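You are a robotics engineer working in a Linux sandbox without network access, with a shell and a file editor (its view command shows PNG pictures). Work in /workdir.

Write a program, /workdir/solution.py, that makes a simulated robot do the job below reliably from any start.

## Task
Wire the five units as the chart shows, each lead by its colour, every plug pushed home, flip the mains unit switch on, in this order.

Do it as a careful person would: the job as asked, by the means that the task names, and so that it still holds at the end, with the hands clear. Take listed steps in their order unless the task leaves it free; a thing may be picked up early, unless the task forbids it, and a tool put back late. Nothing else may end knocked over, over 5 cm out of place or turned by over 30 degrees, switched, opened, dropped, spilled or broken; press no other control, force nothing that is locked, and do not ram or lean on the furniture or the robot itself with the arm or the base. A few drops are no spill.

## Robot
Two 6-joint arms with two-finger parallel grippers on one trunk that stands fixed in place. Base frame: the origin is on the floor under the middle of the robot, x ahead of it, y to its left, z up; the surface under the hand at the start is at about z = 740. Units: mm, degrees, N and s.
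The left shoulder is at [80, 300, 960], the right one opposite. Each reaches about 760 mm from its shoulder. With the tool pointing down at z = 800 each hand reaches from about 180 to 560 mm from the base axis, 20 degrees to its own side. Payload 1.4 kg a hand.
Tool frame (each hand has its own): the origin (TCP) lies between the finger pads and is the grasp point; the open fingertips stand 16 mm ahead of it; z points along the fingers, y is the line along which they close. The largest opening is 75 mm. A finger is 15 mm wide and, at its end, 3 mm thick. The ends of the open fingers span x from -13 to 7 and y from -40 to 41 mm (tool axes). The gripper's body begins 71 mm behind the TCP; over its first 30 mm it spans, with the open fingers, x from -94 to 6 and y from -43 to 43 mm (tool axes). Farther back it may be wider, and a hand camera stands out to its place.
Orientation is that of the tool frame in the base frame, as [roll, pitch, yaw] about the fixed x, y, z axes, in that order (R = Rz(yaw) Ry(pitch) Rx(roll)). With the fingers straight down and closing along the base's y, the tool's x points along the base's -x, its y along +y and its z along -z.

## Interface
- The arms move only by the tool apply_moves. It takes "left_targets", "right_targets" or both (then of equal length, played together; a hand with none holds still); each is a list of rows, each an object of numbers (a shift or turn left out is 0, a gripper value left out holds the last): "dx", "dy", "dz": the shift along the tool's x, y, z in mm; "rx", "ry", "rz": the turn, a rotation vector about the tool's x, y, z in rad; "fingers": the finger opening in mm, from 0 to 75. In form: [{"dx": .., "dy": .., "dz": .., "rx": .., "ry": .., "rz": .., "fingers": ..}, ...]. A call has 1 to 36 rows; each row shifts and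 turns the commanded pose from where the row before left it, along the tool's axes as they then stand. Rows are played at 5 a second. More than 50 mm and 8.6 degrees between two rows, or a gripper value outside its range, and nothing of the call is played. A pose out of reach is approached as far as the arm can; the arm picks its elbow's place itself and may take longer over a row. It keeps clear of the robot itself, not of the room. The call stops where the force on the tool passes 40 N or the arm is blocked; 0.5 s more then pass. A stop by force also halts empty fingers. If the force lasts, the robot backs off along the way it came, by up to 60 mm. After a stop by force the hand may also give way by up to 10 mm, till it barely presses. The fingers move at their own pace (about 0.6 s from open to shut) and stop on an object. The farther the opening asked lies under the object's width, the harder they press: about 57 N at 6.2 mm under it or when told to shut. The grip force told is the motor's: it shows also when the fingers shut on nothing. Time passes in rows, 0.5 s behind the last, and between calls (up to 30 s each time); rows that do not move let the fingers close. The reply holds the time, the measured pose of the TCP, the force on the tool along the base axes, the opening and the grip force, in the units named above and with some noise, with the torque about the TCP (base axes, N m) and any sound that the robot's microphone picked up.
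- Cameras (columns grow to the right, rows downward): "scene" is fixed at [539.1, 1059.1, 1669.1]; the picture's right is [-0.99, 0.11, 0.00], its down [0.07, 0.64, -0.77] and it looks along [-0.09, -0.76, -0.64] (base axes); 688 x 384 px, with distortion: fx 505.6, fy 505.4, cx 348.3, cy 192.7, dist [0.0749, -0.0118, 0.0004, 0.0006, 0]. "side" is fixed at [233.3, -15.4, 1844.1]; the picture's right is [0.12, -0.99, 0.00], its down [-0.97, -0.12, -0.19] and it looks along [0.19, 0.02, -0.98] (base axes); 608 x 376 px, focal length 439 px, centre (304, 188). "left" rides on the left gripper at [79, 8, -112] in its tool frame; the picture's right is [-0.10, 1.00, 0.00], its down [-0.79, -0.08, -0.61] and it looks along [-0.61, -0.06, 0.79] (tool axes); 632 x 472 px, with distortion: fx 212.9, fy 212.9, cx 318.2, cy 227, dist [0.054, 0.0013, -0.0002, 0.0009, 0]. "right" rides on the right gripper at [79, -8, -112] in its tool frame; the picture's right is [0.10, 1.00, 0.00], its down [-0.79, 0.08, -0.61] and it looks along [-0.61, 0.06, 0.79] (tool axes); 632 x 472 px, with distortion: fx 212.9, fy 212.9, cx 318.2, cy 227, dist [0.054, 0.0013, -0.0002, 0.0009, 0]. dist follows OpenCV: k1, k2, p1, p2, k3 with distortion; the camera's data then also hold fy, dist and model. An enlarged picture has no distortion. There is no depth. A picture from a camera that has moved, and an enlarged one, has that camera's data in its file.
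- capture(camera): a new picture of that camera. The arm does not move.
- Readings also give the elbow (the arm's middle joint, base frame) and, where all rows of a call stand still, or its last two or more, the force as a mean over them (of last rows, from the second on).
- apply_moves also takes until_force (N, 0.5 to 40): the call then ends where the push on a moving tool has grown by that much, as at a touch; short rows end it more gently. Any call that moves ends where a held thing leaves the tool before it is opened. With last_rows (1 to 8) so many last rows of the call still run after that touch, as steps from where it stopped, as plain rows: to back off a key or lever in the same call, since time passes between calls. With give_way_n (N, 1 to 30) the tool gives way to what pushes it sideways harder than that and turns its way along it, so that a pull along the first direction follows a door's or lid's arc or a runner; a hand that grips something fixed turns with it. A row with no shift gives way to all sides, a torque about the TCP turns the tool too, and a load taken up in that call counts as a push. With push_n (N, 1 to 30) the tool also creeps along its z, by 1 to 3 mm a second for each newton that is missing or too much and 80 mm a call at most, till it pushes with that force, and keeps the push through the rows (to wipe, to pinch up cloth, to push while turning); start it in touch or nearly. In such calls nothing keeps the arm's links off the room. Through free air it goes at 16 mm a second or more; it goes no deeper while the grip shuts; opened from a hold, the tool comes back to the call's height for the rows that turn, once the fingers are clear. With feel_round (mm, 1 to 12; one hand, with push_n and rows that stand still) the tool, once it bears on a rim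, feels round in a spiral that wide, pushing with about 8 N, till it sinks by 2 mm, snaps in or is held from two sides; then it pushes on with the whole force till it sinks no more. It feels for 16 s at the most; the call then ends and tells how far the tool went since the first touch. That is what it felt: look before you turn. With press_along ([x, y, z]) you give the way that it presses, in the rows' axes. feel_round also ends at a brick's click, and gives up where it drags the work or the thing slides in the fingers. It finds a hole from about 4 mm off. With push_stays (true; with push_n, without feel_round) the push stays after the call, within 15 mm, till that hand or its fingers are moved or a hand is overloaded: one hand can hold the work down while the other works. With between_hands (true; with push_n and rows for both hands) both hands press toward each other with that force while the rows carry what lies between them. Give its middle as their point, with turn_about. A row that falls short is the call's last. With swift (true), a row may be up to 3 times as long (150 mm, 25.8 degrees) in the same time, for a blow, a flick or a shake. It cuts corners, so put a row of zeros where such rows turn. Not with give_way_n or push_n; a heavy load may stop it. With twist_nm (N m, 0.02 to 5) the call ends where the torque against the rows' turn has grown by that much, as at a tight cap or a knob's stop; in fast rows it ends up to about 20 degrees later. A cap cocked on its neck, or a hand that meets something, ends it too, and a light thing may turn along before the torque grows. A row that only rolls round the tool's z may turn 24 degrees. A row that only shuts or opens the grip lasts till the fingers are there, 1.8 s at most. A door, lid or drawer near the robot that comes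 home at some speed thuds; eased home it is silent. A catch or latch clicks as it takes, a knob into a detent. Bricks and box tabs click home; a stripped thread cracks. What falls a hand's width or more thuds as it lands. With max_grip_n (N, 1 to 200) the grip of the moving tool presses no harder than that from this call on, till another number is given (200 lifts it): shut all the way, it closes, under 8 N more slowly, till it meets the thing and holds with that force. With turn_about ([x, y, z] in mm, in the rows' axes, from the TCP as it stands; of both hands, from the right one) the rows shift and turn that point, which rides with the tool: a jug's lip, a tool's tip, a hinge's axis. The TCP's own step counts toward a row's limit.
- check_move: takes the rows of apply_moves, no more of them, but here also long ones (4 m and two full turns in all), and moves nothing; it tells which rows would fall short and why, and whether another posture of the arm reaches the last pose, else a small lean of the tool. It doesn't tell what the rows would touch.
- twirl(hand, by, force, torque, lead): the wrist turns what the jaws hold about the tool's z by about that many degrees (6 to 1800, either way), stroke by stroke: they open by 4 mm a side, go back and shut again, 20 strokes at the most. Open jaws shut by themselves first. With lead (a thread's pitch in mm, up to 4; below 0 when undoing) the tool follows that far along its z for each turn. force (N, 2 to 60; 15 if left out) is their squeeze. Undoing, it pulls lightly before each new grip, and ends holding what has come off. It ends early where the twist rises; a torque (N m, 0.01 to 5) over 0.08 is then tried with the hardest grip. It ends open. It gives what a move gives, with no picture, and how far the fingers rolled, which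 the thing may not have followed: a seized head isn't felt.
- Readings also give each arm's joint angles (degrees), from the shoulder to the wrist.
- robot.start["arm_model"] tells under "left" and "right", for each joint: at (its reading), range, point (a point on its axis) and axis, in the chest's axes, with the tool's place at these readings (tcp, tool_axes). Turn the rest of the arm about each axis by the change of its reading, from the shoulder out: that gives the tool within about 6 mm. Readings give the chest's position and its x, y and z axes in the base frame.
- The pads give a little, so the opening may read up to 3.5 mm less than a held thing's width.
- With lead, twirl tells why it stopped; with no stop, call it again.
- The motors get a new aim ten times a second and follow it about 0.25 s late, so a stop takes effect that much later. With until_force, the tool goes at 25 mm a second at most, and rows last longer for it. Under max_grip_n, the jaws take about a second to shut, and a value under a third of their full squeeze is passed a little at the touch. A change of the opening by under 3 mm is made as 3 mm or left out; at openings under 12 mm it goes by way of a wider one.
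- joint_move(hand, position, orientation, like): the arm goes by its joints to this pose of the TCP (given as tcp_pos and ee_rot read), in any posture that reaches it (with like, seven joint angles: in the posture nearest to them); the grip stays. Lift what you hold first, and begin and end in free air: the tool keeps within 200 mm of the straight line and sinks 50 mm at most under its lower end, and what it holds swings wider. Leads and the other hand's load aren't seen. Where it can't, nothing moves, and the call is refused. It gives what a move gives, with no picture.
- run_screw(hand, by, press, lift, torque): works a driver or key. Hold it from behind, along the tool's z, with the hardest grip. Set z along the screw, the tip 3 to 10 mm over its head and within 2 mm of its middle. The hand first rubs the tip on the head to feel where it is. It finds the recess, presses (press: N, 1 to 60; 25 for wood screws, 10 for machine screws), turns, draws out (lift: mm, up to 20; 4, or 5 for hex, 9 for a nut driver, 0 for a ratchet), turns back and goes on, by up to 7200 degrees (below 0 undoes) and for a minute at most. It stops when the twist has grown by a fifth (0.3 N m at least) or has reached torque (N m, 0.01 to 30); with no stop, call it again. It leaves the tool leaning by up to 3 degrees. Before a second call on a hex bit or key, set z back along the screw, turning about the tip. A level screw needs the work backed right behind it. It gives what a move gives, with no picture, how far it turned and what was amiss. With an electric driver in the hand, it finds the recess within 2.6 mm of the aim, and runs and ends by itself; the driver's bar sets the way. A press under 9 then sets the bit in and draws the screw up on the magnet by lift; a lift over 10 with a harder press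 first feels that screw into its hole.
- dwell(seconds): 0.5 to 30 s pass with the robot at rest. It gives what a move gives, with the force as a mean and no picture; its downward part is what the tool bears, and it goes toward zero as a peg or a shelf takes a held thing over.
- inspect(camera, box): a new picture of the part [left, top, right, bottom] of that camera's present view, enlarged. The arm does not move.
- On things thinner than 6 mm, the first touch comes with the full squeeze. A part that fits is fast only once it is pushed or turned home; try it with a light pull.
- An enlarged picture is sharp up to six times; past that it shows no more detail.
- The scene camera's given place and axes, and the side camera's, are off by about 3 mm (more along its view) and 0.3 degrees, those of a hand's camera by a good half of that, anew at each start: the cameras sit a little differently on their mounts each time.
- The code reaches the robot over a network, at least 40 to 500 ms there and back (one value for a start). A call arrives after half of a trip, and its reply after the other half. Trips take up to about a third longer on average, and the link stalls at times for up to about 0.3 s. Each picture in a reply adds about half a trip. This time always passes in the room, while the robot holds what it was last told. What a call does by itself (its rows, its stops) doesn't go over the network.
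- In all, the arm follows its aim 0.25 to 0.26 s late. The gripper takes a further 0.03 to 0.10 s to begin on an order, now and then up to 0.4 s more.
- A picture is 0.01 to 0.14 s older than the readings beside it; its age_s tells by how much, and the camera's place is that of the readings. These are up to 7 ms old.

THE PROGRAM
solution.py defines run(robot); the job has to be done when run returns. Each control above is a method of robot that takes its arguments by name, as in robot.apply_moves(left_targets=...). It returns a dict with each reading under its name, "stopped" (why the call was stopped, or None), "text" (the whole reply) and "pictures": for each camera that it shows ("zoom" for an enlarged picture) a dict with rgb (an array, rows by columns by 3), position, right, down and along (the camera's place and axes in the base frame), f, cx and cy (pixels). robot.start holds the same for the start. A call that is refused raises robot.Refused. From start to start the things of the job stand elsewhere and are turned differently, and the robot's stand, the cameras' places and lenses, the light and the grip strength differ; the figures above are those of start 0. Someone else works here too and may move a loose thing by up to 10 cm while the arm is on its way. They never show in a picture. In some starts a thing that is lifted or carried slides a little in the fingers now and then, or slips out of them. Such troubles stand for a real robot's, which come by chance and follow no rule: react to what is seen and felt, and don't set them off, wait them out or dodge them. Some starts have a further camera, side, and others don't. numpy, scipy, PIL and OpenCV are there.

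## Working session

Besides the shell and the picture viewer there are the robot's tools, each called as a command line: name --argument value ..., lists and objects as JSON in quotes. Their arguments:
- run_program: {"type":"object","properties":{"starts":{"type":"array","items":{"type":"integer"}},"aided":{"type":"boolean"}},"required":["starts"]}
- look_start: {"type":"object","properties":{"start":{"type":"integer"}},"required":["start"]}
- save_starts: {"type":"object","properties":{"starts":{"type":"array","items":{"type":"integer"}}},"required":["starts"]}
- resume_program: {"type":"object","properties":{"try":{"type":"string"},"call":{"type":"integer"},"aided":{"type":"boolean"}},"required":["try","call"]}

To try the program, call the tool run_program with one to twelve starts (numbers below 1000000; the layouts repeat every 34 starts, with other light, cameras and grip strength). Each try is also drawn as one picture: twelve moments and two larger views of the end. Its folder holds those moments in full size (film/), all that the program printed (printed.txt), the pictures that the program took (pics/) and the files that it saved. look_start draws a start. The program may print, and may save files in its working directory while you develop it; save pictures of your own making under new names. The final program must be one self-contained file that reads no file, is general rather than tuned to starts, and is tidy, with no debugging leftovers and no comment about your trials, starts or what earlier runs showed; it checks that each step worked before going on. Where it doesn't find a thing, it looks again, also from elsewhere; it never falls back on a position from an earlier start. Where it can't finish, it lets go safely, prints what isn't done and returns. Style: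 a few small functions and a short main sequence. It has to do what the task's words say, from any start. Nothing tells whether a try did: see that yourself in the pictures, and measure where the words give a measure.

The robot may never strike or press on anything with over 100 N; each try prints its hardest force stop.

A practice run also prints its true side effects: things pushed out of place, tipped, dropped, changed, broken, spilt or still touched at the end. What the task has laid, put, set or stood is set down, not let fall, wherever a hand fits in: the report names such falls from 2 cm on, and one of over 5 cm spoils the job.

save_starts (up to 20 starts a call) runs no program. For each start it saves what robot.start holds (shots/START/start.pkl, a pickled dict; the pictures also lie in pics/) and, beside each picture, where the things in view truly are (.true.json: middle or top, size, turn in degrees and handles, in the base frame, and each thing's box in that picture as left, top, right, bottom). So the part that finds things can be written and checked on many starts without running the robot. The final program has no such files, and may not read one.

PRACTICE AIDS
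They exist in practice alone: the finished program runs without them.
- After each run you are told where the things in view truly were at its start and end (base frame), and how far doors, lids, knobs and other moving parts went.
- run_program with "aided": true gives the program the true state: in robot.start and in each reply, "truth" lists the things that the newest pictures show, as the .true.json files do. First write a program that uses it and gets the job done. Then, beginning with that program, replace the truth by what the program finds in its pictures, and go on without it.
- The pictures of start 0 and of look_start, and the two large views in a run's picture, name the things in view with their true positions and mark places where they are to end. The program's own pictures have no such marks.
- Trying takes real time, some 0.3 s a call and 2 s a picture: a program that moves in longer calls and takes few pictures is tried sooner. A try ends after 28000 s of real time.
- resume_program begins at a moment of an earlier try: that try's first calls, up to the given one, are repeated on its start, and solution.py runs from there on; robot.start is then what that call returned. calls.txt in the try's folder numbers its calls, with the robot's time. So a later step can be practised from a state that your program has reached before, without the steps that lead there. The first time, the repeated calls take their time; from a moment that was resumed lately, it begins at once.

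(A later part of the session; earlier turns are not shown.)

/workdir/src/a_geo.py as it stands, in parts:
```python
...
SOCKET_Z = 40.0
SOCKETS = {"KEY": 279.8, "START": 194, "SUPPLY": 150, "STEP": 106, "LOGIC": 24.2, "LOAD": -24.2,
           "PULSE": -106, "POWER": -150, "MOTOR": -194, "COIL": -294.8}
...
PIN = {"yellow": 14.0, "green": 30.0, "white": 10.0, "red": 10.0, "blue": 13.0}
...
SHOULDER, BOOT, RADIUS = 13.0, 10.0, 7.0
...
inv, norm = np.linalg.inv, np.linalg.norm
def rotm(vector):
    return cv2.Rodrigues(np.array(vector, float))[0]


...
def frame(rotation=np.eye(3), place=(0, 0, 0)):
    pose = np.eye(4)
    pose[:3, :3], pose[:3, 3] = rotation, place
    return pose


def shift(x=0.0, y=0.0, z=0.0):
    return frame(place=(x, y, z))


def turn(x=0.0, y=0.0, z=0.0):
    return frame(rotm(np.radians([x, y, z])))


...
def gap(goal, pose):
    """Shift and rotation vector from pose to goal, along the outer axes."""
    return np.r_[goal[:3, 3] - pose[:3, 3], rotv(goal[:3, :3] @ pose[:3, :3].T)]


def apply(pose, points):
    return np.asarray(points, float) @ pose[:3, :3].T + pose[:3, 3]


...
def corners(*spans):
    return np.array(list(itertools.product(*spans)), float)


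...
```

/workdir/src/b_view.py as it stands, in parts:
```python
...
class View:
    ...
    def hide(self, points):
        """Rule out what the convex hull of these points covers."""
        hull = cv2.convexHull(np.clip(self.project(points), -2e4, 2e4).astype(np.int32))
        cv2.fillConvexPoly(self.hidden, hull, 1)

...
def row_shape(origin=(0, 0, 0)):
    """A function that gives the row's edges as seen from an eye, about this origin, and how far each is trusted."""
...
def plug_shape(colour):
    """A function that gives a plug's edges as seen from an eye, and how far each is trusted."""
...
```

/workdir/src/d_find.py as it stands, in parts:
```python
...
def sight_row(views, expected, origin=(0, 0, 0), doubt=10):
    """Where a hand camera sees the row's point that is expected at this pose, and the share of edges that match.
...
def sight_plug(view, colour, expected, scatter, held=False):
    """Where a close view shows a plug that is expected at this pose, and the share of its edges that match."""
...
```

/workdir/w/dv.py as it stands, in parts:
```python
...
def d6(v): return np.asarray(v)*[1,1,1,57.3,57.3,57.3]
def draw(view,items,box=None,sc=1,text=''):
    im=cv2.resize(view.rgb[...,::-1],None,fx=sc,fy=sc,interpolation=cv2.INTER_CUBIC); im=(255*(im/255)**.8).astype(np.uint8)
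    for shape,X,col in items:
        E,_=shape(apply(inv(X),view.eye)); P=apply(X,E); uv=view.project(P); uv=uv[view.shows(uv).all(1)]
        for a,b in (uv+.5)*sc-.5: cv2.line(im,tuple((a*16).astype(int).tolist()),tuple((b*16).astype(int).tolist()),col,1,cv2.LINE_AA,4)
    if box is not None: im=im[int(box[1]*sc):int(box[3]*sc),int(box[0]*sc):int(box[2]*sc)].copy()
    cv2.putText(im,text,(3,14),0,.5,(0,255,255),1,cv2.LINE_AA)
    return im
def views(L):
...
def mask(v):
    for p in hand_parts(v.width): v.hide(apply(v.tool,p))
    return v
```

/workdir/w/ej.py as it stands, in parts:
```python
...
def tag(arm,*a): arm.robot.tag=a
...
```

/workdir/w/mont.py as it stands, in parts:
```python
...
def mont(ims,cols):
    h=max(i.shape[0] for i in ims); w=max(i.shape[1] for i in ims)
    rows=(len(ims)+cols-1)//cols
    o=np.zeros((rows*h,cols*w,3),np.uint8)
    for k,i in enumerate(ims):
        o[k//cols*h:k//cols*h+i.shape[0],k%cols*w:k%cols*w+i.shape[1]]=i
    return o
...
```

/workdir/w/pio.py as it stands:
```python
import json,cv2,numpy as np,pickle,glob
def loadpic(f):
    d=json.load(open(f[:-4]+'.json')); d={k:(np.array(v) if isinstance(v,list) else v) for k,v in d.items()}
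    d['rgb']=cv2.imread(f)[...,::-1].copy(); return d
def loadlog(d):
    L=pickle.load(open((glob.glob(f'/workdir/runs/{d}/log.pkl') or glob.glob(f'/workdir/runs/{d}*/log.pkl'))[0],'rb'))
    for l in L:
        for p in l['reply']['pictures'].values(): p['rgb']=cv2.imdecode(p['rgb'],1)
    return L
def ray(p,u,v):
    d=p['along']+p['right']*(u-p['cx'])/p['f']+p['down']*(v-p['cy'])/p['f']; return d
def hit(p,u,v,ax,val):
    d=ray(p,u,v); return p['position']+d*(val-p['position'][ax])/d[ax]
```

run_program --starts '[0,1]' --aided true

```text
start 0: the program crashed; ended at 463 s after 271 calls; force stops 2, the hardest at 41 N; side effects: white lead b is still touched; picture: runs/015_start0/film.png
truly, at the start (base frame, mm): yellow lead middle [439.0, 217.0, 744.0]; yellow plug middle [424.0, 330.0, 747.0], turned 8.0 degrees; yellow plug middle [454.0, 105.0, 747.0], turned -172.0 degrees; green lead middle [457.0, -172.0, 744.0]; green plug middle [455.0, -41.0, 747.0], turned 1.0 degrees; green plug middle [459.0, -303.0, 747.0], turned -179.0 degrees; white lead middle [425.0, 263.0, 743.0]; white plug middle [434.0, 397.0, 747.0], turned -4.0 degrees; white plug middle [416.0, 128.0, 747.0], turned 176.0 degrees; red lead middle [356.0, -87.0, 743.0]; red plug middle [412.0, 35.0, 747.0], turned -25.0 degrees; red plug middle [299.0, -210.0, 747.0], turned 155.0 degrees; blue lead middle [267.0, 116.0, 743.0]; blue plug middle [243.0, 293.0, 747.0], turned 8.0 degrees; blue plug middle [290.0, -60.0, 747.0], turned -172.0 degrees; mains unit switch middle [573.0, 49.0, 828.0], slid to 0.0 (shut 0.0, open 18.0)
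truly, at the end (base frame, mm): yellow lead middle [416.0, 196.0, 759.0]; yellow plug middle [348.0, 113.0, 747.0], turned 152.0 degrees; yellow plug middle [517.0, 234.0, 780.0], turned -90.0 degrees; green lead middle [427.0, -189.0, 757.0]; green plug middle [418.0, -70.0, 748.0], turned -12.0 degrees; green plug middle [520.0, -255.0, 780.0], turned -90.0 degrees; white lead middle [434.0, 126.0, 767.0]; white plug middle [514.0, 190.0, 780.0], turned -90.0 degrees; white plug middle [490.0, 64.0, 774.0], turned -90.0 degrees; red lead middle [402.0, -33.0, 756.0]; red plug middle [514.0, 16.0, 779.0], turned -90.0 degrees; red plug middle [315.0, -133.0, 747.0], turned 148.0 degrees; blue lead middle [267.0, 116.0, 744.0]; blue plug middle [243.0, 293.0, 747.0], turned 8.0 degrees; blue plug middle [290.0, -60.0, 747.0], turned -172.0 degrees; mains unit switch middle [573.0, 49.0, 828.0], slid to 0.0 (shut 0.0, open 18.0)
truly, parts that move: mains unit switch slides from 0 (shut) to 18 (open) mm: 0 at the start, 0 to 0 on the way, 0 at the end
1 -1.6] dheld [-0.9 -0.2 -0.2 -1.   0.  -0.6] [([504.0, 64.0, 784.0], -93.0, 104)]
white lead: the plug did not go in
257 t434 survey  y(348,110|-110 1.55) ~y(488,234|30 1.24) g(414,-74|80 1.55) g(508,-256|-20 1.00 !-2,-1,-33|-20) w(418,48|-30 1.60) ~w(230,-130|90 1.26) r(314,-130|-120 1.57) ~r(484,38|10 0.87) b(234,294|100 1.57) b(288,-64|-80 1.55) ~b(284,-42|80 1.02)
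257 t434 == white [418.  48.] -30 LOGIC left [  0. -40.   0.] 
261 t443 hover 0.79 [-2.22  5.38 -3.02  7.45 -0.75 -3.21]
263 t449 take [ 1.7  -2.6  -1.4  -0.44 -0.67 -0.08] 13.4
267 t457 fit 0.79 0.86 tip [-30.2   3.8  -1.4  -0.9   3.8   1.9] dheld [ 4.5  1.6 -3.1 -1.2  1.1  0.4] [([471.0, 67.0, 777.0], -89.0, 89)]
270 t462 fit 0.58 0.84 tip [ -9.6  -0.8 -17.4   0.7  13.3  -0.6] dheld [ 1.6 -0.3 -7.7  0.6 12.9 -0.5] [([490.0, 64.0, 774.0], -90.0, 92)]
real 531
Traceback (most recent call last):
  File "solution.py", line 1094, in run
    try: main(robot)
         ~~~~^^^^^^^
  File "solution.py", line 1064, in main
    wire(bench, arms)
    ~~~~^^^^^^^^^^^^^
  File "solution.py", line 1000, in wire
    handle(bench, arms, *step)
    ~~~~~~^^^^^^^^^^^^^^^^^^^^
  File "solution.py", line 981, in handle
    plug_in(bench, arm, colour, socket, grip)
    ~~~~~~~^^^^^^^^^^^^^^^^^^^^^^^^^^^^^^^^^^
  File "solution.py", line 929, in plug_in
    if push_home(arm, colour, entry, axis, apply(held, (SHOULDER + PIN[colour], 0, 0))):
       ~~~~~~~~~^^^^^^^^^^^^^^^^^^^^^^^^^^^^^^^^^^^^^^^^^^^^^^^^^^^^^^^^^^^^^^^^^^^^^^^
  File "solution.py", line 907, in push_home
    arm.play([pose for depth in (-3, 1, 5) for pose in arm.shake(shift(*axis * depth) @ entry, 8, 0.9)])
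    ~~~~~~~~^^^^^^^^^^^^^^^^^^^^^^^^^^^^^^^^^^^^^^^^^^^^^^^^^^^^^^^^^^^^^^^^^^^^^^^^^^^^^^^^^^^^^^^^^^^^
  File "solution.py", line 434, in play
    self.read(self.robot.apply_moves(**{self.hand + "_targets": rows}, **options))
              ~~~~~~~~~~~~~~~~~~~~~~^^^^^^^^^^^^^^^^^^^^^^^^^^^^^^^^^^^^^^^^^^^^^
  File "solution.py", line 1080, in f
    r=getattr(s.r,n)(**k); c=dict(r)
Refused: row 1 steps farther than a row can; nothing moved

start 1: the program crashed; ended at 208 s after 129 calls; force stops 0; side effects: yellow lead a is still touched; picture: runs/015_start1/film.png
truly, at the start (base frame, mm): yellow lead middle [459.0, 217.0, 744.0]; yellow plug middle [475.0, 330.0, 747.0], turned -8.0 degrees; yellow plug middle [444.0, 105.0, 747.0], turned 172.0 degrees; green lead middle [453.0, -217.0, 744.0]; green plug middle [480.0, -88.0, 747.0], turned -12.0 degrees; green plug middle [427.0, -345.0, 747.0], turned 168.0 degrees; white lead middle [389.0, 169.0, 743.0]; white plug middle [373.0, 303.0, 747.0], turned 7.0 degrees; white plug middle [405.0, 36.0, 747.0], turned -173.0 degrees; red lead middle [300.0, -89.0, 743.0]; red plug middle [275.0, 43.0, 747.0], turned 11.0 degrees; red plug middle [324.0, -222.0, 747.0], turned -169.0 degrees; blue lead middle [369.0, 67.0, 743.0]; blue plug middle [328.0, 240.0, 747.0], turned 13.0 degrees; blue plug middle [410.0, -107.0, 747.0], turned -167.0 degrees; mains unit switch middle [573.0, 49.0, 828.0], slid to 0.0 (shut 0.0, open 18.0)
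truly, at the end (base frame, mm): yellow lead middle [412.0, 260.0, 760.0]; yellow plug middle [494.0, 319.0, 778.0], turned -89.0 degrees; yellow plug middle [393.0, 156.0, 748.0], turned -178.0 degrees; green lead middle [428.0, -207.0, 760.0]; green plug middle [525.0, -154.0, 780.0], turned -90.0 degrees; green plug middle [386.0, -327.0, 747.0], turned 172.0 degrees; white lead middle [387.0, 169.0, 743.0]; white plug middle [373.0, 303.0, 747.0], turned 6.0 degrees; white plug middle [405.0, 36.0, 747.0], turned -173.0 degrees; red lead middle [300.0, -89.0, 743.0]; red plug middle [275.0, 43.0, 747.0], turned 11.0 degrees; red plug middle [324.0, -222.0, 747.0], turned -169.0 degrees; blue lead middle [369.0, 67.0, 743.0]; blue plug middle [328.0, 240.0, 747.0], turned 13.0 degrees; blue plug middle [410.0, -107.0, 747.0], turned -167.0 degrees; mains unit switch middle [573.0, 49.0, 828.0], slid to 0.0 (shut 0.0, open 18.0)
truly, parts that move: mains unit switch slides from 0 (shut) to 18 (open) mm: 0 at the start, 0 to 0 on the way, 0 at the end
 -0.55 -0.17] 13.7
112 t180 fit 0.62 0.94 tip [-33.7  -0.3  -3.7   1.4   3.3  -0.9] dheld [ 0.2 -1.3  2.1  0.1  0.6 -0.5] [([466.0, 320.0, 776.0], -89.0, 89)]
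115 t185 fit 0.68 0.86 tip [-11.6   0.1  -3.8  -0.   -0.9   2.3] dheld [-1.2 -1.4  0.2 -0.3 -0.5  1.9] [([491.0, 320.0, 775.0], -89.0, 91)]
119 t196 push yellow [(0, (0.9)), (5, (1.0)), (10, (0.8)), (15, (0.8))]  13.7 [ 4.55 -1.39  0.55 -0.04 -0.04 -0.01]
122 t198 fit 0.7 0.92 tip [ 1.3  0.4 -4.5  0.1 -1.3 -1.2] dheld [ 2.7  0.8 -0.8  0.1 -1.1 -1.5] [([502.0, 321.0, 775.0], -91.0, 90)]
125 t202 fit 0.63 0.92 tip [-14.3  -0.2  -2.5   1.   -1.5  -2. ] dheld [ 0.1  1.4 -0.5  1.  -2.2 -2. ] [([488.0, 321.0, 776.0], -91.0, 90)]
128 t207 fit 0.65 0.87 tip [ -8.3  -1.2 -12.6   0.8  18.2  -0.4] dheld [ 2.  -0.5 -4.   0.7 16.2 -0.5] [([494.0, 319.0, 778.0], -89.0, 88)]
real 240
Traceback (most recent call last):
  File "solution.py", line 1094, in run
    try: main(robot)
         ~~~~^^^^^^^
  File "solution.py", line 1064, in main
    wire(bench, arms)
    ~~~~^^^^^^^^^^^^^
  File "solution.py", line 1000, in wire
    handle(bench, arms, *step)
    ~~~~~~^^^^^^^^^^^^^^^^^^^^
  File "solution.py", line 981, in handle
    plug_in(bench, arm, colour, socket, grip)
    ~~~~~~~^^^^^^^^^^^^^^^^^^^^^^^^^^^^^^^^^^
  File "solution.py", line 929, in plug_in
    if push_home(arm, colour, entry, axis, apply(held, (SHOULDER + PIN[colour], 0, 0))):
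       ~~~~~~~~~^^^^^^^^^^^^^^^^^^^^^^^^^^^^^^^^^^^^^^^^^^^^^^^^^^^^^^^^^^^^^^^^^^^^^^^
  File "solution.py", line 907, in push_home
    arm.play([pose for depth in (-3, 1, 5) for pose in arm.shake(shift(*axis * depth) @ entry, 8, 0.9)])
    ~~~~~~~~^^^^^^^^^^^^^^^^^^^^^^^^^^^^^^^^^^^^^^^^^^^^^^^^^^^^^^^^^^^^^^^^^^^^^^^^^^^^^^^^^^^^^^^^^^^^
  File "solution.py", line 434, in play
    self.read(self.robot.apply_moves(**{self.hand + "_targets": rows}, **options))
              ~~~~~~~~~~~~~~~~~~~~~~^^^^^^^^^^^^^^^^^^^^^^^^^^^^^^^^^^^^^^^^^^^^^
  File "solution.py", line 1080, in f
    r=getattr(s.r,n)(**k); c=dict(r)
Refused: row 1 steps farther than a row can; nothing moved
```

```bash
cd /workdir && cut -c1-260 runs/015_start0/printed.txt | grep -v "^  \|^Trace" | head -80
```

```text
8 t5 row [(0.95), (0.97)]
8 t5 row (522.487012167389+44.2969332358397j) 0.9875234018631057
14 t10 survey  y(414,332|100 1.52 !-10,4,0|2) y(448,110|-80 1.52) ~y(432,268|-60 1.05) g(450,-46|90 1.52) g(458,-292|-90 1.51) ~g(452,-68|-80 0.80) w(412,126|-90 1.57) w(424,406|90 1.55 !-10,9,0|4) ~w(232,-132|90 1.23) r(298,-210|-110 1.58) r(406,38|70 1.57) ~
14 t10 == yellow [448. 110.] -80 START left [  0. -40.   0.] 
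17 t17 hover 0.92 [ 6.26 -2.94 -2.24 -1.86  1.03 -3.21]
19 t24 take [ 2.64 -0.06  1.73 -0.05 -0.47  0.18] 12.7
23 t33 fit 0.78 0.93 tip [-36.6   4.7   0.7   0.4   0.2   1.6] dheld [ 0.7  0.9 -2.2 -0.4 -1.8 -0.7] [([464.0, 238.0, 778.0], -88.0, 92)]
26 t38 fit 0.84 0.91 tip [-6.1  0.  -2.8  0.2 -0.3 -0.2] dheld [ 0.4 -0.3 -0.   0.  -0.2  0.1] [([494.0, 234.0, 776.0], -90.0, 92)]
31 t51 push yellow [(0, (2.5)), (5, (5.7)), (10, (8.9)), (15, (12.3)), (21, (17.1))] heard: snap 12.7 [20.81  1.3   3.88 -0.44 -2.26  0.1 ]
34 t52 fit 0.84 0.9 tip [16.9 -0.1 -1.1 -0.5  2.3 -0.2] dheld [ 0.1  0.3 -0.7 -0.3  3.4  0. ] [([517.0, 234.0, 780.0], -90.0, 89)]
44 t61 survey  y(380,376|100 1.44 !-10,-2,0|1) ~y(488,240|0 1.22) g(450,-46|90 1.52) g(458,-292|-90 1.52) w(412,126|-90 1.55) w(424,406|90 1.51 !-10,9,0|4) ~w(228,126|-90 1.19) r(298,-210|-110 1.58) r(406,38|70 1.56) ~r(368,-22|-140 0.87) b(234,294|100 1.56) b
44 t61 == green [ 458. -292.] -90 COIL right [  0. -40.   0.] 
47 t68 hover 0.98 [-2.9   0.24  1.39 -0.7   1.3   2.18]
49 t74 take [ 3.75  1.38 -1.2   0.12 -0.69  0.09] 13.0
53 t83 fit 0.78 0.97 tip [-27.5   2.4  -1.9   1.    0.5  -0.6] dheld [ 1.6 -2.1  0.3 -0.1 -1.4 -0.6] [([469.0, -252.0, 776.0], -90.0, 91)]
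56 t88 fit 0.74 0.94 tip [-6.7  1.8 -6.7 -1.1  1.9 -1.3] dheld [ 1.4  0.5 -0.1 -0.4 -0.1  0.4] [([486.0, -254.0, 773.0], -90.0, 91)]
63 t106 push green [(0, (3.0)), (5, (5.1)), (10, (11.6)), (15, (13.3)), (21, (18.0)), (27, (18.6), 'STOP'), (33, (19.8), 'STOP')]  12.7 [23.49  2.02  3.81  1.37 -3.09 -1.15]
66 t106 fit 0.78 0.69 tip [23.1 -0.5 -1.2  0.2  2.9 -3.2] dheld [ 0.1  0.2 -2.   0.2  5.6  0.2] [([515.0, -255.0, 780.0], -89.0, 89)]
69 t111 fit 0.8 0.98 tip [18.9  0.1 -0.4  1.5  3.6  0.7] dheld [-1.9  0.  -2.2 -0.2 11.6 -0.5] [([515.0, -255.0, 780.0], -89.0, 89)]
72 t116 fit 0.81 0.92 tip [19.3  1.7  2.   0.7  0.4  1.4] dheld [ 3.1  1.2 -2.6  0.4  5.6  2. ] [([515.0, -255.0, 781.0], -89.0, 89)]
79 t133 push green [(0, (18.2)), (5, (18.6)), (10, (18.4)), (15, (18.3)), (21, (18.3)), (27, (20.4)), (33, (20.7), 'STOP')]  12.7 [24.47  0.42  1.6   0.09 -1.01  0.67]
82 t134 fit 0.93 0.92 tip [27.6 -0.8 -0.2  1.4  0.3 -1. ] dheld [ 3.4 -1.3 -2.4  0.8  1.1 -2.6] [([520.0, -255.0, 780.0], -90.0, 90)]
green lead: the plug slipped out of the fingers
93 t145 survey  y(380,378|100 1.44 !-10,-0,0|1) ~y(488,240|0 1.24) g(414,-74|80 1.56) g(508,-256|-20 1.00 !-2,-1,-33|-20) w(412,126|-90 1.57) w(424,406|90 1.54 !-10,9,0|4) ~w(234,-218|-80 1.17) r(300,-206|-110 1.58) r(406,38|70 1.56) ~r(368,-22|-140 0.85) b(23
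93 t145 == white [424. 406.] 90 SUPPLY left [  0. -40.   0.] 
96 t151 hover 0.87 [  6.83 -11.37  -5.46  -1.12   2.1   -3.98]
98 t158 take [ 3.28  0.02  1.45  0.14 -0.85 -0.25] 12.7
102 t167 fit 0.74 0.8 tip [-33.1   3.8  -0.5   1.1   3.4   1.8] dheld [ 3.6  1.7 -2.1  0.7  0.8 -0.1] [([470.0, 193.0, 777.0], -88.0, 89)]
105 t172 fit 0.81 0.82 tip [-11.5   1.2  -5.    0.6   1.4   0. ] dheld [-0.8 -0.7 -0.2  0.5  0.  -0.1] [([493.0, 191.0, 773.0], -90.0, 92)]
111 t187 push white [(0, (1.7)), (5, (1.5)), (10, (1.4)), (15, (1.6)), (21, (1.8)), (27, (-15.2), 'STOP')]  12.7 [-11.51   3.74  -7.82   0.59   3.8   -0.65]
114 t188 fit 0.69 0.84 tip [ 2.5  2.4  1.5 -1.8 -6.4  1.2] dheld [ 2.8 -0.7 -0.8 -1.5 -3.4  0.4] [([504.0, 192.0, 778.0], -89.0, 99)]
117 t193 fit 0.73 0.8 tip [ 0.3  3.   6.9 -0.  -7.9  1.2] dheld [-0.9 -0.2  0.6  0.1 -2.3 -0.2] [([506.0, 192.0, 783.0], -89.0, 99)]
120 t199 fit 0.84 0.8 tip [ 2.   0.2  0.8 -0.5 -3.3  0. ] dheld [ 1.5  0.  -0.7 -0.8  2.4 -0.7] [([507.0, 190.0, 780.0], -90.0, 91)]
124 t210 push white [(0, (4.5)), (5, (4.6)), (10, (6.1)), (15, (9.2))] heard: snap 12.7 [12.96  0.7   2.95  0.04 -2.77  0.6 ]
127 t212 fit 0.75 0.72 tip [12.3 -0.  -0.6  0.   2.2  0.9] dheld [ 1.4 -0.1 -0.6 -0.4  1.6  1.3] [([514.0, 190.0, 781.0], -89.0, 87)]
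137 t221 survey  y(374,110|-100 1.46) ~y(484,234|30 1.22) g(414,-74|80 1.57) g(508,-256|-20 1.01 !-2,-1,-33|-20) w(434,54|-30 1.58) ~w(234,-216|-90 1.19) r(300,-206|-110 1.58) r(408,40|60 1.54) ~r(368,-22|-140 0.86) b(234,294|100 1.56) b(288,-64|-80 1.55) ~b(2
137 t221 == red [408.  40.] 60 LOAD right [  0. -40.   0.] 
141 t229 hover 0.94 [ 6.2  -3.03  1.49  0.58 -0.64  6.36]
143 t235 take [ 1.62  1.73 -1.31  0.25 -0.44  0.18] 12.7
147 t244 fit 0.81 0.95 tip [-35.6  -1.3  -9.7   1.2   2.9   0.5] dheld [-0.7 -1.9 -0.2  0.6  0.  -0.2] [([469.0, 15.0, 769.0], -90.0, 89)]
150 t248 fit 0.84 0.95 tip [-7.8 -1.1 -7.3 -1.5  1.   0.2] dheld [ 0.4  0.2  0.2 -0.7 -0.1  0.3] [([495.0, 15.0, 772.0], -90.0, 91)]
155 t261 push red [(0, (2.9)), (5, (3.7)), (10, (7.3)), (15, (10.9)), (21, (13.1))] heard: snap 12.7 [16.91 -3.82  2.22 -0.27 -0.82 -0.75]
158 t262 fit 0.79 0.96 tip [11.9  0.3 -0.2 -0.6 -1.1  0. ] dheld [-0.5  0.4  0.3 -0.1  0.   0. ] [([514.0, 16.0, 779.0], -90.0, 92)]
168 t271 survey  y(374,110|-100 1.45) ~y(488,236|30 1.26) g(414,-74|80 1.55) g(508,-256|-20 0.95 !-2,-1,-33|-20) w(390,24|-70 1.57) ~w(234,-220|-90 1.18) r(312,-132|-120 1.57) ~r(488,38|10 0.87) b(234,294|100 1.58) b(290,-66|-80 1.54) ~b(286,-44|80 1.14)
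168 t271 == white [390.  24.] -70 LOGIC left [  0. -40.   0.] 
172 t280 hover 0.9 [ 2.39  6.05 -2.    3.75 -9.49 -4.71]
174 t287 take [ 3.02 -1.42  0.19 -0.29 -0.47 -0.12] 13.2
178 t295 fit 0.47 0.83 tip [-24.8   0.8   3.4   0.3   9.6  -0.1] dheld [ 6.6  0.   1.9  0.3  7.8 -1.8] [([471.0, 65.0, 780.0], -88.0, 92)]
white lead: the plug or its socket was not seen
190 t309 survey  y(486,234|30 1.27 !-29,0,-33|30) ~y(370,176|90 1.06) g(414,-74|80 1.56) g(508,-256|-20 1.02 !-2,-1,-33|-20) w(422,44|-30 1.59) ~w(232,-216|-90 1.26) r(314,-130|-120 1.57) ~r(492,38|0 0.86) b(234,294|100 1.57) b(288,-64|-80 1.55) ~b(286,-42|80 
190 t309 == white [422.  44.] -30 LOGIC left [  0. -40.   0.] 
194 t318 hover 0.6 [ 2.36  0.79 -5.92  6.04  3.14 -2.95]
196 t325 take [ 0.55 -0.37  1.2  -0.23 -0.21  0.11] 13.4
200 t332 fit 0.77 0.85 tip [-39.6   4.3  -6.    2.3  19.8   2.4] dheld [-5.6  0.9 -1.8  2.4 17.8  0.7] [([465.0, 67.0, 780.0], -90.0, 82)]
203 t338 fit 0.78 0.82 tip [-4.   0.9 -1.6  2.3  2.   1.3] dheld [ 7.3 -0.5 -0.7  2.7  1.2  1.2] [([492.0, 65.0, 779.0], -89.0, 101)]
210 t354 push white [(0, (2.7)), (5, (10.5)), (10, (10.8)), (15, (10.7)), (21, (10.7)), (27, (11.1)), (33, (10.9))]  13.4 [14.62  1.19  8.13  0.32 -1.92  1.13]
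213 t355 fit 0.89 0.84 tip [ 9.5 -2.3  3.  -0.4  0.1  0.1] dheld [-0.1 -0.1  0.2 -0.8  0.1  0.4] [([504.0, 63.0, 784.0], -92.0, 106)]
216 t360 fit 0.91 0.85 tip [-13.    0.4  -0.2   0.1  -3.2   0.2] dheld [ 0.   0.1  0.1 -0.1 -0.4  0.1] [([483.0, 66.0, 780.0], -92.0, 106)]
219 t365 fit 0.84 0.86 tip [-7.1  1.8 -6.3  0.2 -5.4 -0.8] dheld [-1.2  0.1  0.  -0.4 -0.4 -0.3] [([489.0, 67.0, 776.0], -92.0, 102)]
226 t383 push white [(0, (2.6)), (5, (8.3)), (10, (8.7)), (15, (8.8)), (21, (9.1)), (27, (9.0)), (33, (9.1))]  13.2 [12.76  2.84  4.64  0.47 -1.03  0.51]
229 t384 fit 0.83 0.75 tip [ 9.2  0.8  3.3 -0.   4.2 -0.7] dheld [-0.3 -1.3  0.9 -0.4 -1.8 -0.8] [([505.0, 65.0, 787.0], -91.0, 97)]
232 t390 fit 0.76 0.78 tip [-14.8   2.5  -0.5   0.3   7.5  -0. ] dheld [-0.  -0.2  0.3 -0.1 -0.6  0.2] [([482.0, 67.0, 783.0], -92.0, 97)]
235 t397 fit 0.83 0.82 tip [-8.1 -0.3 -1.6 -0.8 -1.   0.5] dheld [ 2.1  0.1 -0.6 -0.7  1.2  0.2] [([488.0, 65.0, 780.0], -92.0, 104)]
242 t416 push white [(0, (3.3)), (5, (9.6)), (10, (10.0)), (15, (9.8)), (21, (9.7)), (27, (10.0)), (33, (9.6))]  13.2 [13.36  2.18  5.92  0.08 -1.73  0.7 ]
245 t417 fit 0.83 0.81 tip [ 9.2 -1.5  1.8 -1.   2.1 -1.6] dheld [-0.9 -0.2 -0.2 -1.   0.  -0.6] [([504.0, 64.0, 784.0], -93.0, 104)]
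white lead: the plug did not go in
257 t434 survey  y(348,110|-110 1.55) ~y(488,234|30 1.24) g(414,-74|80 1.55) g(508,-256|-20 1.00 !-2,-1,-33|-20) w(418,48|-30 1.60) ~w(230,-130|90 1.26) r(314,-130|-120 1.57) ~r(484,38|10 0.87) b(234,294|100 1.57) b(288,-64|-80 1.55) ~b(284,-42|80 1.02)
257 t434 == white [418.  48.] -30 LOGIC left [  0. -40.   0.] 
261 t443 hover 0.79 [-2.22  5.38 -3.02  7.45 -0.75 -3.21]
263 t449 take [ 1.7  -2.6  -1.4  -0.44 -0.67 -0.08] 13.4
267 t457 fit 0.79 0.86 tip [-30.2   3.8  -1.4  -0.9   3.8   1.9] dheld [ 4.5  1.6 -3.1 -1.2  1.1  0.4] [([471.0, 67.0, 777.0], -89.0, 89)]
270 t462 fit 0.58 0.84 tip [ -9.6  -0.8 -17.4   0.7  13.3  -0.6] dheld [ 1.6 -0.3 -7.7  0.6 12.9 -0.5] [([490.0, 64.0, 774.0], -90.0, 92)]
real 531
Refused: row 1 steps farther than a row can; nothing moved
```

```bash
cd /workdir && cut -c1-260 runs/015_start1/printed.txt | grep -v "^  \|^Trace" | head -30
```

```text
8 t6 row [(0.95), (0.97)]
8 t6 row (522.4788750849682+40.74693657073794j) 0.17589138445705071
14 t10 survey  y(440,110|-100 1.47) y(468,326|80 1.36) ~y(466,256|-80 1.05) g(472,-96|80 1.55) g(422,-338|-100 1.52) w(402,32|-80 1.57) w(368,308|100 1.55) ~w(248,-212|-70 1.28) r(272,40|100 1.58) r(320,-224|-80 1.56) b(324,240|100 1.49) b(404,-102|-80 1.29) ~
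14 t10 == yellow [468. 326.] 80 KEY left [  0. -40.   0.] 
17 t17 hover 0.91 [ 8.71  2.42  0.16 -0.36 -0.06  3.4 ]
19 t23 take [ 2.44 -1.11 -2.87 -0.13 -0.29 -0.15] 12.8
23 t33 fit 0.89 0.95 tip [-33.8  -0.2  -4.8   1.5   2.5  -0.2] dheld [ 1.2 -0.8  2.3  0.1  0.1  0.4] [([468.0, 320.0, 774.0], -90.0, 89)]
26 t38 fit 0.81 0.91 tip [-9.9 -1.7 -3.4  0.1  0.7  0.1] dheld [-1.   0.1  0.5 -0.1 -0.  -0.2] [([494.0, 318.0, 775.0], -90.0, 91)]
30 t49 push yellow [(0, (-0.8)), (5, (-0.8)), (10, (-0.8)), (15, (-0.9))]  12.8 [ 2.85 -1.35 -1.05  0.02 -0.29 -0.1 ]
33 t50 fit 0.8 0.9 tip [-0.8 -0.2 -4.2  0.2  0.5  0.1] dheld [ 0.5 -0.2 -0.4  0.1 -0.1 -0.1] [([503.0, 320.0, 775.0], -90.0, 91)]
36 t55 fit 0.72 0.92 tip [-14.3  -1.1  -1.9  -0.    0.1  -0.1] dheld [ 0.3 -0.1 -0.2 -0.1 -0.  -0.1] [([490.0, 319.0, 777.0], -90.0, 91)]
39 t60 fit 0.73 0.9 tip [-6.6 -0.5 -2.6  0.1  0.4  0. ] dheld [ 0.4  0.1 -0.3  0.2 -0.1 -0.2] [([496.0, 319.0, 776.0], -90.0, 91)]
43 t71 push yellow [(0, (0.3)), (5, (0.1)), (10, (0.4)), (15, (0.2))]  12.8 [ 3.96 -1.11 -0.21 -0.07 -0.06  0.  ]
46 t72 fit 0.8 0.9 tip [-0.5 -0.9 -3.1  0.4  0.2  0.1] dheld [ 0.2 -0.4 -0.   0.2 -0.2  0. ] [([502.0, 319.0, 776.0], -90.0, 91)]
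49 t77 fit 0.81 0.92 tip [-12.6  -1.1  -1.7   0.1  -1.3   0.1] dheld [ 1.6 -0.5 -0.4  0.  -0.3  0.1] [([489.0, 319.0, 778.0], -90.0, 91)]
52 t82 fit 0.85 0.92 tip [-9.6 -0.4 -2.9 -0.1  1.9  0. ] dheld [-1.4  0.1  0.4 -0.1  0.2 -0.2] [([493.0, 319.0, 777.0], -90.0, 89)]
56 t93 push yellow [(0, (0.2)), (5, (0.3)), (10, (0.2)), (15, (0.2))]  12.8 [ 3.94 -1.27 -0.66 -0.08 -0.3  -0.07]
59 t95 fit 0.67 0.91 tip [ 4.5 -0.2 -4.7 -0.6 -0.4  0.6] dheld [ 4.3 -0.4 -1.1 -0.6 -0.7  0.3] [([503.0, 320.0, 776.0], -90.0, 90)]
yellow lead: the plug did not go in
71 t108 survey  y(436,334|30 1.58) y(394,152|-60 1.56) ~y(398,308|70 1.09) g(424,-338|-100 1.57) g(472,-96|80 1.55) w(402,32|-80 1.58) w(368,308|100 1.55) ~w(246,-210|-70 1.27) r(272,40|100 1.58) r(320,-224|-80 1.57) b(324,240|100 1.48) b(404,-98|-80 1.28)
71 t108 == green [472. -96.] 80 MOTOR right [  0. -40.   0.] 
74 t115 hover 0.97 [12.95  2.21  6.89  2.56 -3.89  1.48]
76 t121 take [ 2.38  0.55 -2.11  0.35 -0.36  0.07] 13.0
80 t130 fit 0.87 0.87 tip [-32.8  -6.5 -10.7  -0.8   1.4  -3.2] dheld [-2.5 -2.2  0.4 -0.6 -3.   0.6] [([461.0, -160.0, 768.0], -93.0, 90)]
83 t135 fit 0.94 0.9 tip [-6.1 -1.4 -2.5 -0.1  1.9 -0. ] dheld [ 0.3 -0.2  0.1 -0.3 -0.  -0.2] [([485.0, -156.0, 777.0], -90.0, 91)]
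90 t151 push green [(0, (2.2)), (5, (5.0)), (10, (5.3)), (15, (12.9)), (21, (15.5)), (27, (23.2)), (33, (30.4), 'STOP')] heard: snap 13.0 [34.17 -2.72  4.21  0.96 -2.22 -0.78]
93 t152 fit 0.87 0.92 tip [32.4  0.2 -1.4  1.4  2.3  0.9] dheld [-0.4  0.3 -0.6  0.1  5.9  0. ] [([525.0, -154.0, 780.0], -90.0, 89)]
103 t160 survey  y(436,334|30 1.58) y(396,148|-60 1.55) ~y(398,308|70 1.05) g(382,-320|-100 1.56) w(404,30|-80 1.57) w(368,308|100 1.54) ~w(246,-214|-70 1.28) r(272,40|100 1.58) r(320,-224|-80 1.58) b(324,240|100 1.49) b(404,-100|-80 1.27) ~b(360,44|100 0.81)
103 t160 == yellow [436. 334.] 30 KEY left [  0. -40.   0.] 
106 t167 hover 0.66 [ 7.41 -3.48 -0.12  4.36  0.97 -0.18]
```

```bash
cd /workdir && cat >> w/dv.py <<'EOF'
def true_plug(t):
    c=t['name'].split()[0]
    return frame(rotm([0,0,np.radians(t['yaw']+90)]),t['centre'])@turn(y=t['tilt']-90)@shift(t['size'][2]/2-PIN[c]-13)
def true_row(L):
    for l in L:
        for t in l['reply'].get('truth') or []:
            if 'switch' in t['name'] and t['now']<.5: return shift(t['centre'][0]-45,t['centre'][1]-8.5,740)
def fits(L):
    V=list(views(L))
    for a,b in zip(V,V[1:]):
        if a.tag and a.tag[0]=='fit' and a.call=='capture' and b.call=='inspect': yield a,b
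EOF
cat > w/fit.py <<'EOF'
from dv import *
L=loadlog(sys.argv[1]); idx=[int(a) for a in sys.argv[2:]]; ROW=true_row(L); ims=[]
for whole,near in fits(L):
    if near.i not in idx: continue
    _,colour,socket,mouth,held=near.tag; org=(0,SOCKETS[socket],SOCKET_Z)
    plug,ps=sight_plug(near,colour,near.tool@held,(4,1.5,2.5,2,5,2),held=True)
    im=draw(near,[(plug_shape(colour),plug,(255,0,255))],text=f'{near.i} {ps:.2f} w{near.width}')
    mask(whole); mask(near)
    for view in (whole, near):
        view.hide(apply(plug, corners((-40, SHOULDER), (-8, 8), (-8, 8))))
    mouth,share=sight_row([whole,near],mouth,org,doubt=5)
    ts=[t for t in near.truth if t['name']==colour+' plug' and t['centre'][2]>760]; t=min(ts,key=lambda t:abs(t['centre'][1]-ROW[1,3]-org[1]))
    P=mouth@inv(ROW@shift(*org))@true_plug(t); near.hidden[:]=0
    print(near.i,t,d6(gap(inv(P)@plug,np.eye(4))))
    ims+=[im,draw(near,[(plug_shape(colour),P,(0,255,0)),(row_shape(org),mouth,(255,255,0))])]
cv2.imwrite('w/m.png',mont([i[60:420,130:500] for i in ims],4))
EOF
python3 w/fit.py 015_start0 178 200 213 270; python3 - <<'EOF'
import sys; sys.path.insert(0,'/workdir/w')
from dv import *
L=loadlog('015_start0')
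for i,l in enumerate(L):
    r=l['reply']
    if 56<=i<=86 and 'right_width' in r or r.get('stopped'): print(i,l['call'],len(l['args'].get('right_targets',[])),r['right_tcp_pos'],r['right_ft_force'],r['right_wrist_torque'],r['right_width'],r['right_grip_force'],r['stopped'])
EOF
```

```text
178 {'name': 'white plug', 'centre': [471.0, 65.0, 780.0], 'size': [14.0, 14.0, 46.0], 'yaw': -88.0, 'tilt': 92, 'foot_top_z': [771.0, 789.0]} [ 6.21  0.52  7.82 -0.13  5.06 -4.27]
200 {'name': 'white plug', 'centre': [465.0, 67.0, 780.0], 'size': [14.0, 14.0, 46.0], 'yaw': -90.0, 'tilt': 82, 'foot_top_z': [768.0, 791.0]} [4.27 0.39 6.24 0.82 2.97 1.84]
213 {'name': 'white plug', 'centre': [504.0, 63.0, 784.0], 'size': [14.0, 14.0, 46.0], 'yaw': -92.0, 'tilt': 106, 'foot_top_z': [771.0, 797.0]} [ 10.16  -0.27   1.89  -0.81 -16.09   1.97]
270 {'name': 'white plug', 'centre': [490.0, 64.0, 774.0], 'size': [14.0, 14.0, 46.0], 'yaw': -90.0, 'tilt': 92, 'foot_top_z': [765.0, 783.0]} [ 3.26  0.28  1.81  0.41 -2.46 -0.34]
57 apply_moves 27 [473.4, -256.4, 783.9] [-2.5, -1.1, 0.7] [0.06, -0.07, 0.06] 12.7 57.3 None
58 apply_moves 4 [476.8, -257.8, 786.2] [-1.2, 0.1, -1.1] [-0.02, 0.2, 0.02] 12.7 56.7 None
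59 apply_moves 4 [484.5, -258.4, 790.4] [-6.2, -0.3, -3.4] [-0.01, 0.2, 0.0] 12.7 56.9 None
60 apply_moves 4 [487.5, -258.8, 791.1] [-19.6, -0.3, 1.0] [-0.04, -0.17, -0.11] 12.7 57.5 None
61 apply_moves 6 [492.2, -258.3, 790.6] [-13.2, -0.1, -1.5] [-0.01, 0.25, -0.11] 12.7 56.7 None
62 apply_moves 8 [492.7, -256.7, 788.1] [1.2, 1.0, -3.4] [-0.08, 0.21, -0.13] 12.7 57.0 stopped in row 6 (right hand): the arm was blocked; the commanded pose is now the measured one
63 apply_moves 15 [493.9, -256.0, 788.7] [-2.5, -0.8, -2.3] [-0.04, -0.34, -0.15] 12.7 56.6 stopped in row 10 (right hand): the force on the tool passed its limit at 40 N (the readings are from after the stop); the commanded pose is now the measured one
64 apply_moves 1 [493.8, -257.2, 788.3] [-1.4, 1.5, -3.8] [0.03, -0.32, -0.38] 12.7 56.6 None
67 apply_moves 18 [491.2, -256.5, 788.9] [19.8, 3.5, -19.3] [-0.03, -0.02, -0.34] 12.7 57.6 None
70 apply_moves 17 [488.2, -255.4, 789.3] [18.5, 1.5, -14.7] [0.0, -0.01, -0.12] 12.7 56.7 None
73 apply_moves 27 [487.0, -255.6, 789.5] [8.7, 1.0, -8.7] [0.01, -0.09, -0.03] 12.7 57.4 None
74 apply_moves 4 [488.7, -256.7, 789.5] [-9.9, -1.1, 1.6] [0.07, -0.15, 0.01] 12.7 57.3 None
75 apply_moves 3 [489.8, -257.0, 790.5] [-13.6, -0.7, -0.1] [0.04, -0.07, 0.03] 12.7 57.5 None
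76 apply_moves 3 [490.9, -257.1, 791.5] [-16.8, -0.2, -0.8] [-0.02, -0.04, -0.07] 12.7 57.4 None
77 apply_moves 6 [490.9, -257.1, 790.5] [-18.9, -0.3, 1.7] [0.01, 0.02, -0.03] 12.7 56.8 None
78 apply_moves 8 [493.0, -256.9, 791.4] [-18.2, -1.2, 2.4] [0.02, 0.16, 0.03] 12.7 56.7 None
79 apply_moves 10 [493.3, -255.4, 788.5] [-2.5, -0.1, -1.6] [-0.05, 0.09, -0.02] 12.7 56.7 stopped in row 7 (right hand): the arm was blocked; the commanded pose is now the measured one
80 apply_moves 1 [493.0, -254.1, 788.6] [2.6, -0.5, -1.9] [0.07, 0.14, 0.09] 12.7 57.0 None
83 apply_moves 18 [462.7, -256.0, 794.1] [-0.3, -0.3, -0.5] [0.01, -0.03, 0.0] 0.0 43.5 stopped in row 6 (right hand): the held thing left the tool; the commanded pose is now the measured one
84 apply_moves 1 [462.7, -255.7, 794.2] [0.5, -0.2, -0.3] [0.03, -0.02, -0.01] 25.9 0.0 None
85 apply_moves 5 [455.1, -255.8, 843.6] [2.6, 0.4, -2.6] [-0.01, -0.11, 0.03] 25.9 0.0 None
86 apply_moves 2 [439.5, -257.0, 892.6] [0.2, -1.2, -5.0] [0.01, -0.08, 0.06] 25.9 0.1 None
111 apply_moves 0 [260.8, -211.5, 1015.2] [0.0, -0.3, 0.3] [0.03, -0.02, -0.01] 0.0 44.3 stopped in row 6 (left hand): the arm was blocked; the commanded pose is now the measured one
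247 apply_moves 0 [278.8, -390.7, 990.6] [-0.4, -0.5, -0.4] [-0.03, 0.01, 0.02] 0.0 43.4 stopped in row 8 (left hand): the force on the tool passed its limit at 41 N (the readings are from after the stop); the commanded pose is now the measured one
```

View /workdir/w/m.png

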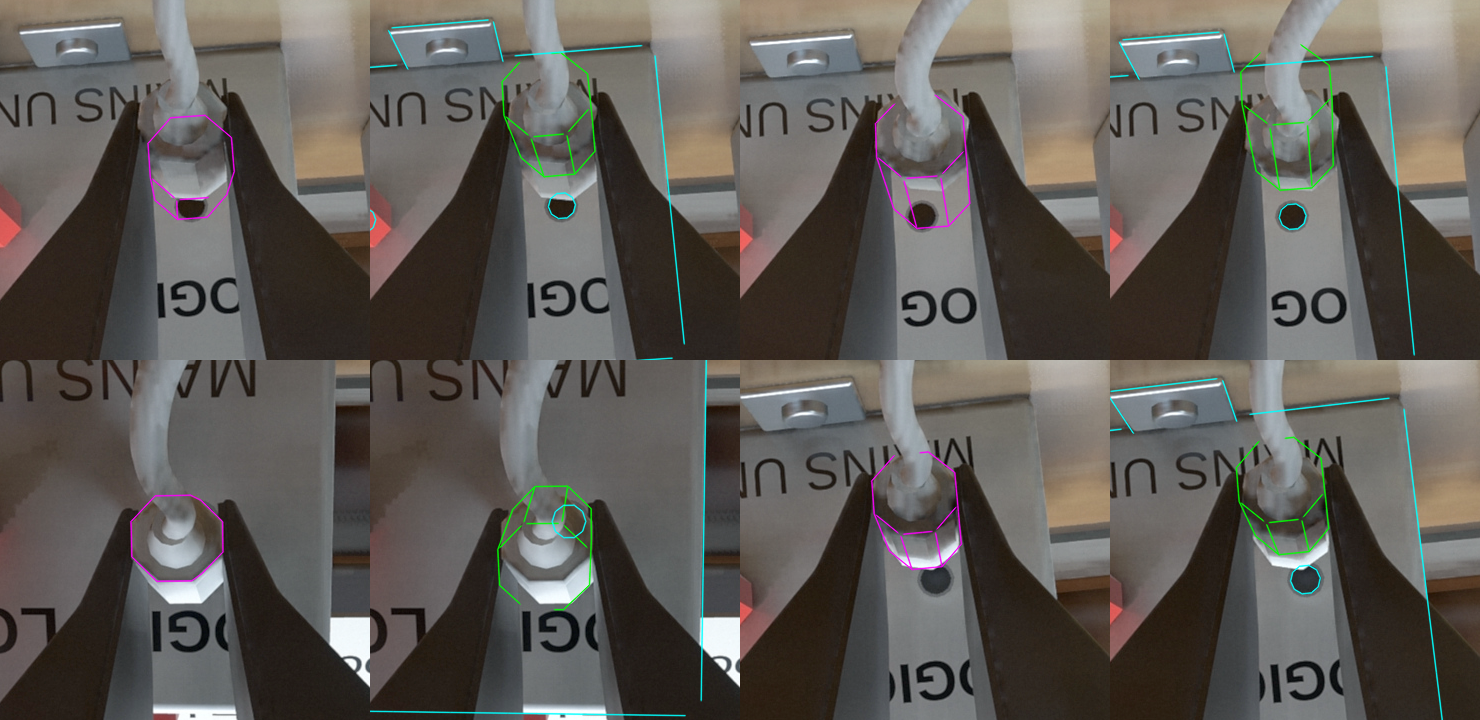

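```bash
cd /workdir && cat > w/pic.py <<'EOF'
from dv import *
# pic.py run cols scale idx...   (log index of a capture/inspect)
L=loadlog(sys.argv[1]); cols=int(sys.argv[2]); sc=float(sys.argv[3]); idx=[int(a) for a in sys.argv[4:]]; V=list(views(L)); ims=[]
for i in idx:
    v=min(V,key=lambda v:(abs(v.i-i),v.i)); im=cv2.resize(v.rgb[::-1,::-1,::-1] if v.hand in('left','right') else v.rgb[...,::-1],None,fx=sc,fy=sc,interpolation=cv2.INTER_AREA if sc<1 else cv2.INTER_CUBIC); im=(255*(im/255)**.8).astype(np.uint8)
    cv2.putText(im,f'{v.i} {v.hand} {v.tag[:1]}',(3,14),0,.5,(0,255,255),1,cv2.LINE_AA); ims.append(im)
cv2.imwrite('w/m.png',mont(ims,cols))
EOF
python3 w/pic.py 015_start0 2 1.2 186 187 189 190
```

```text
(no output)
```

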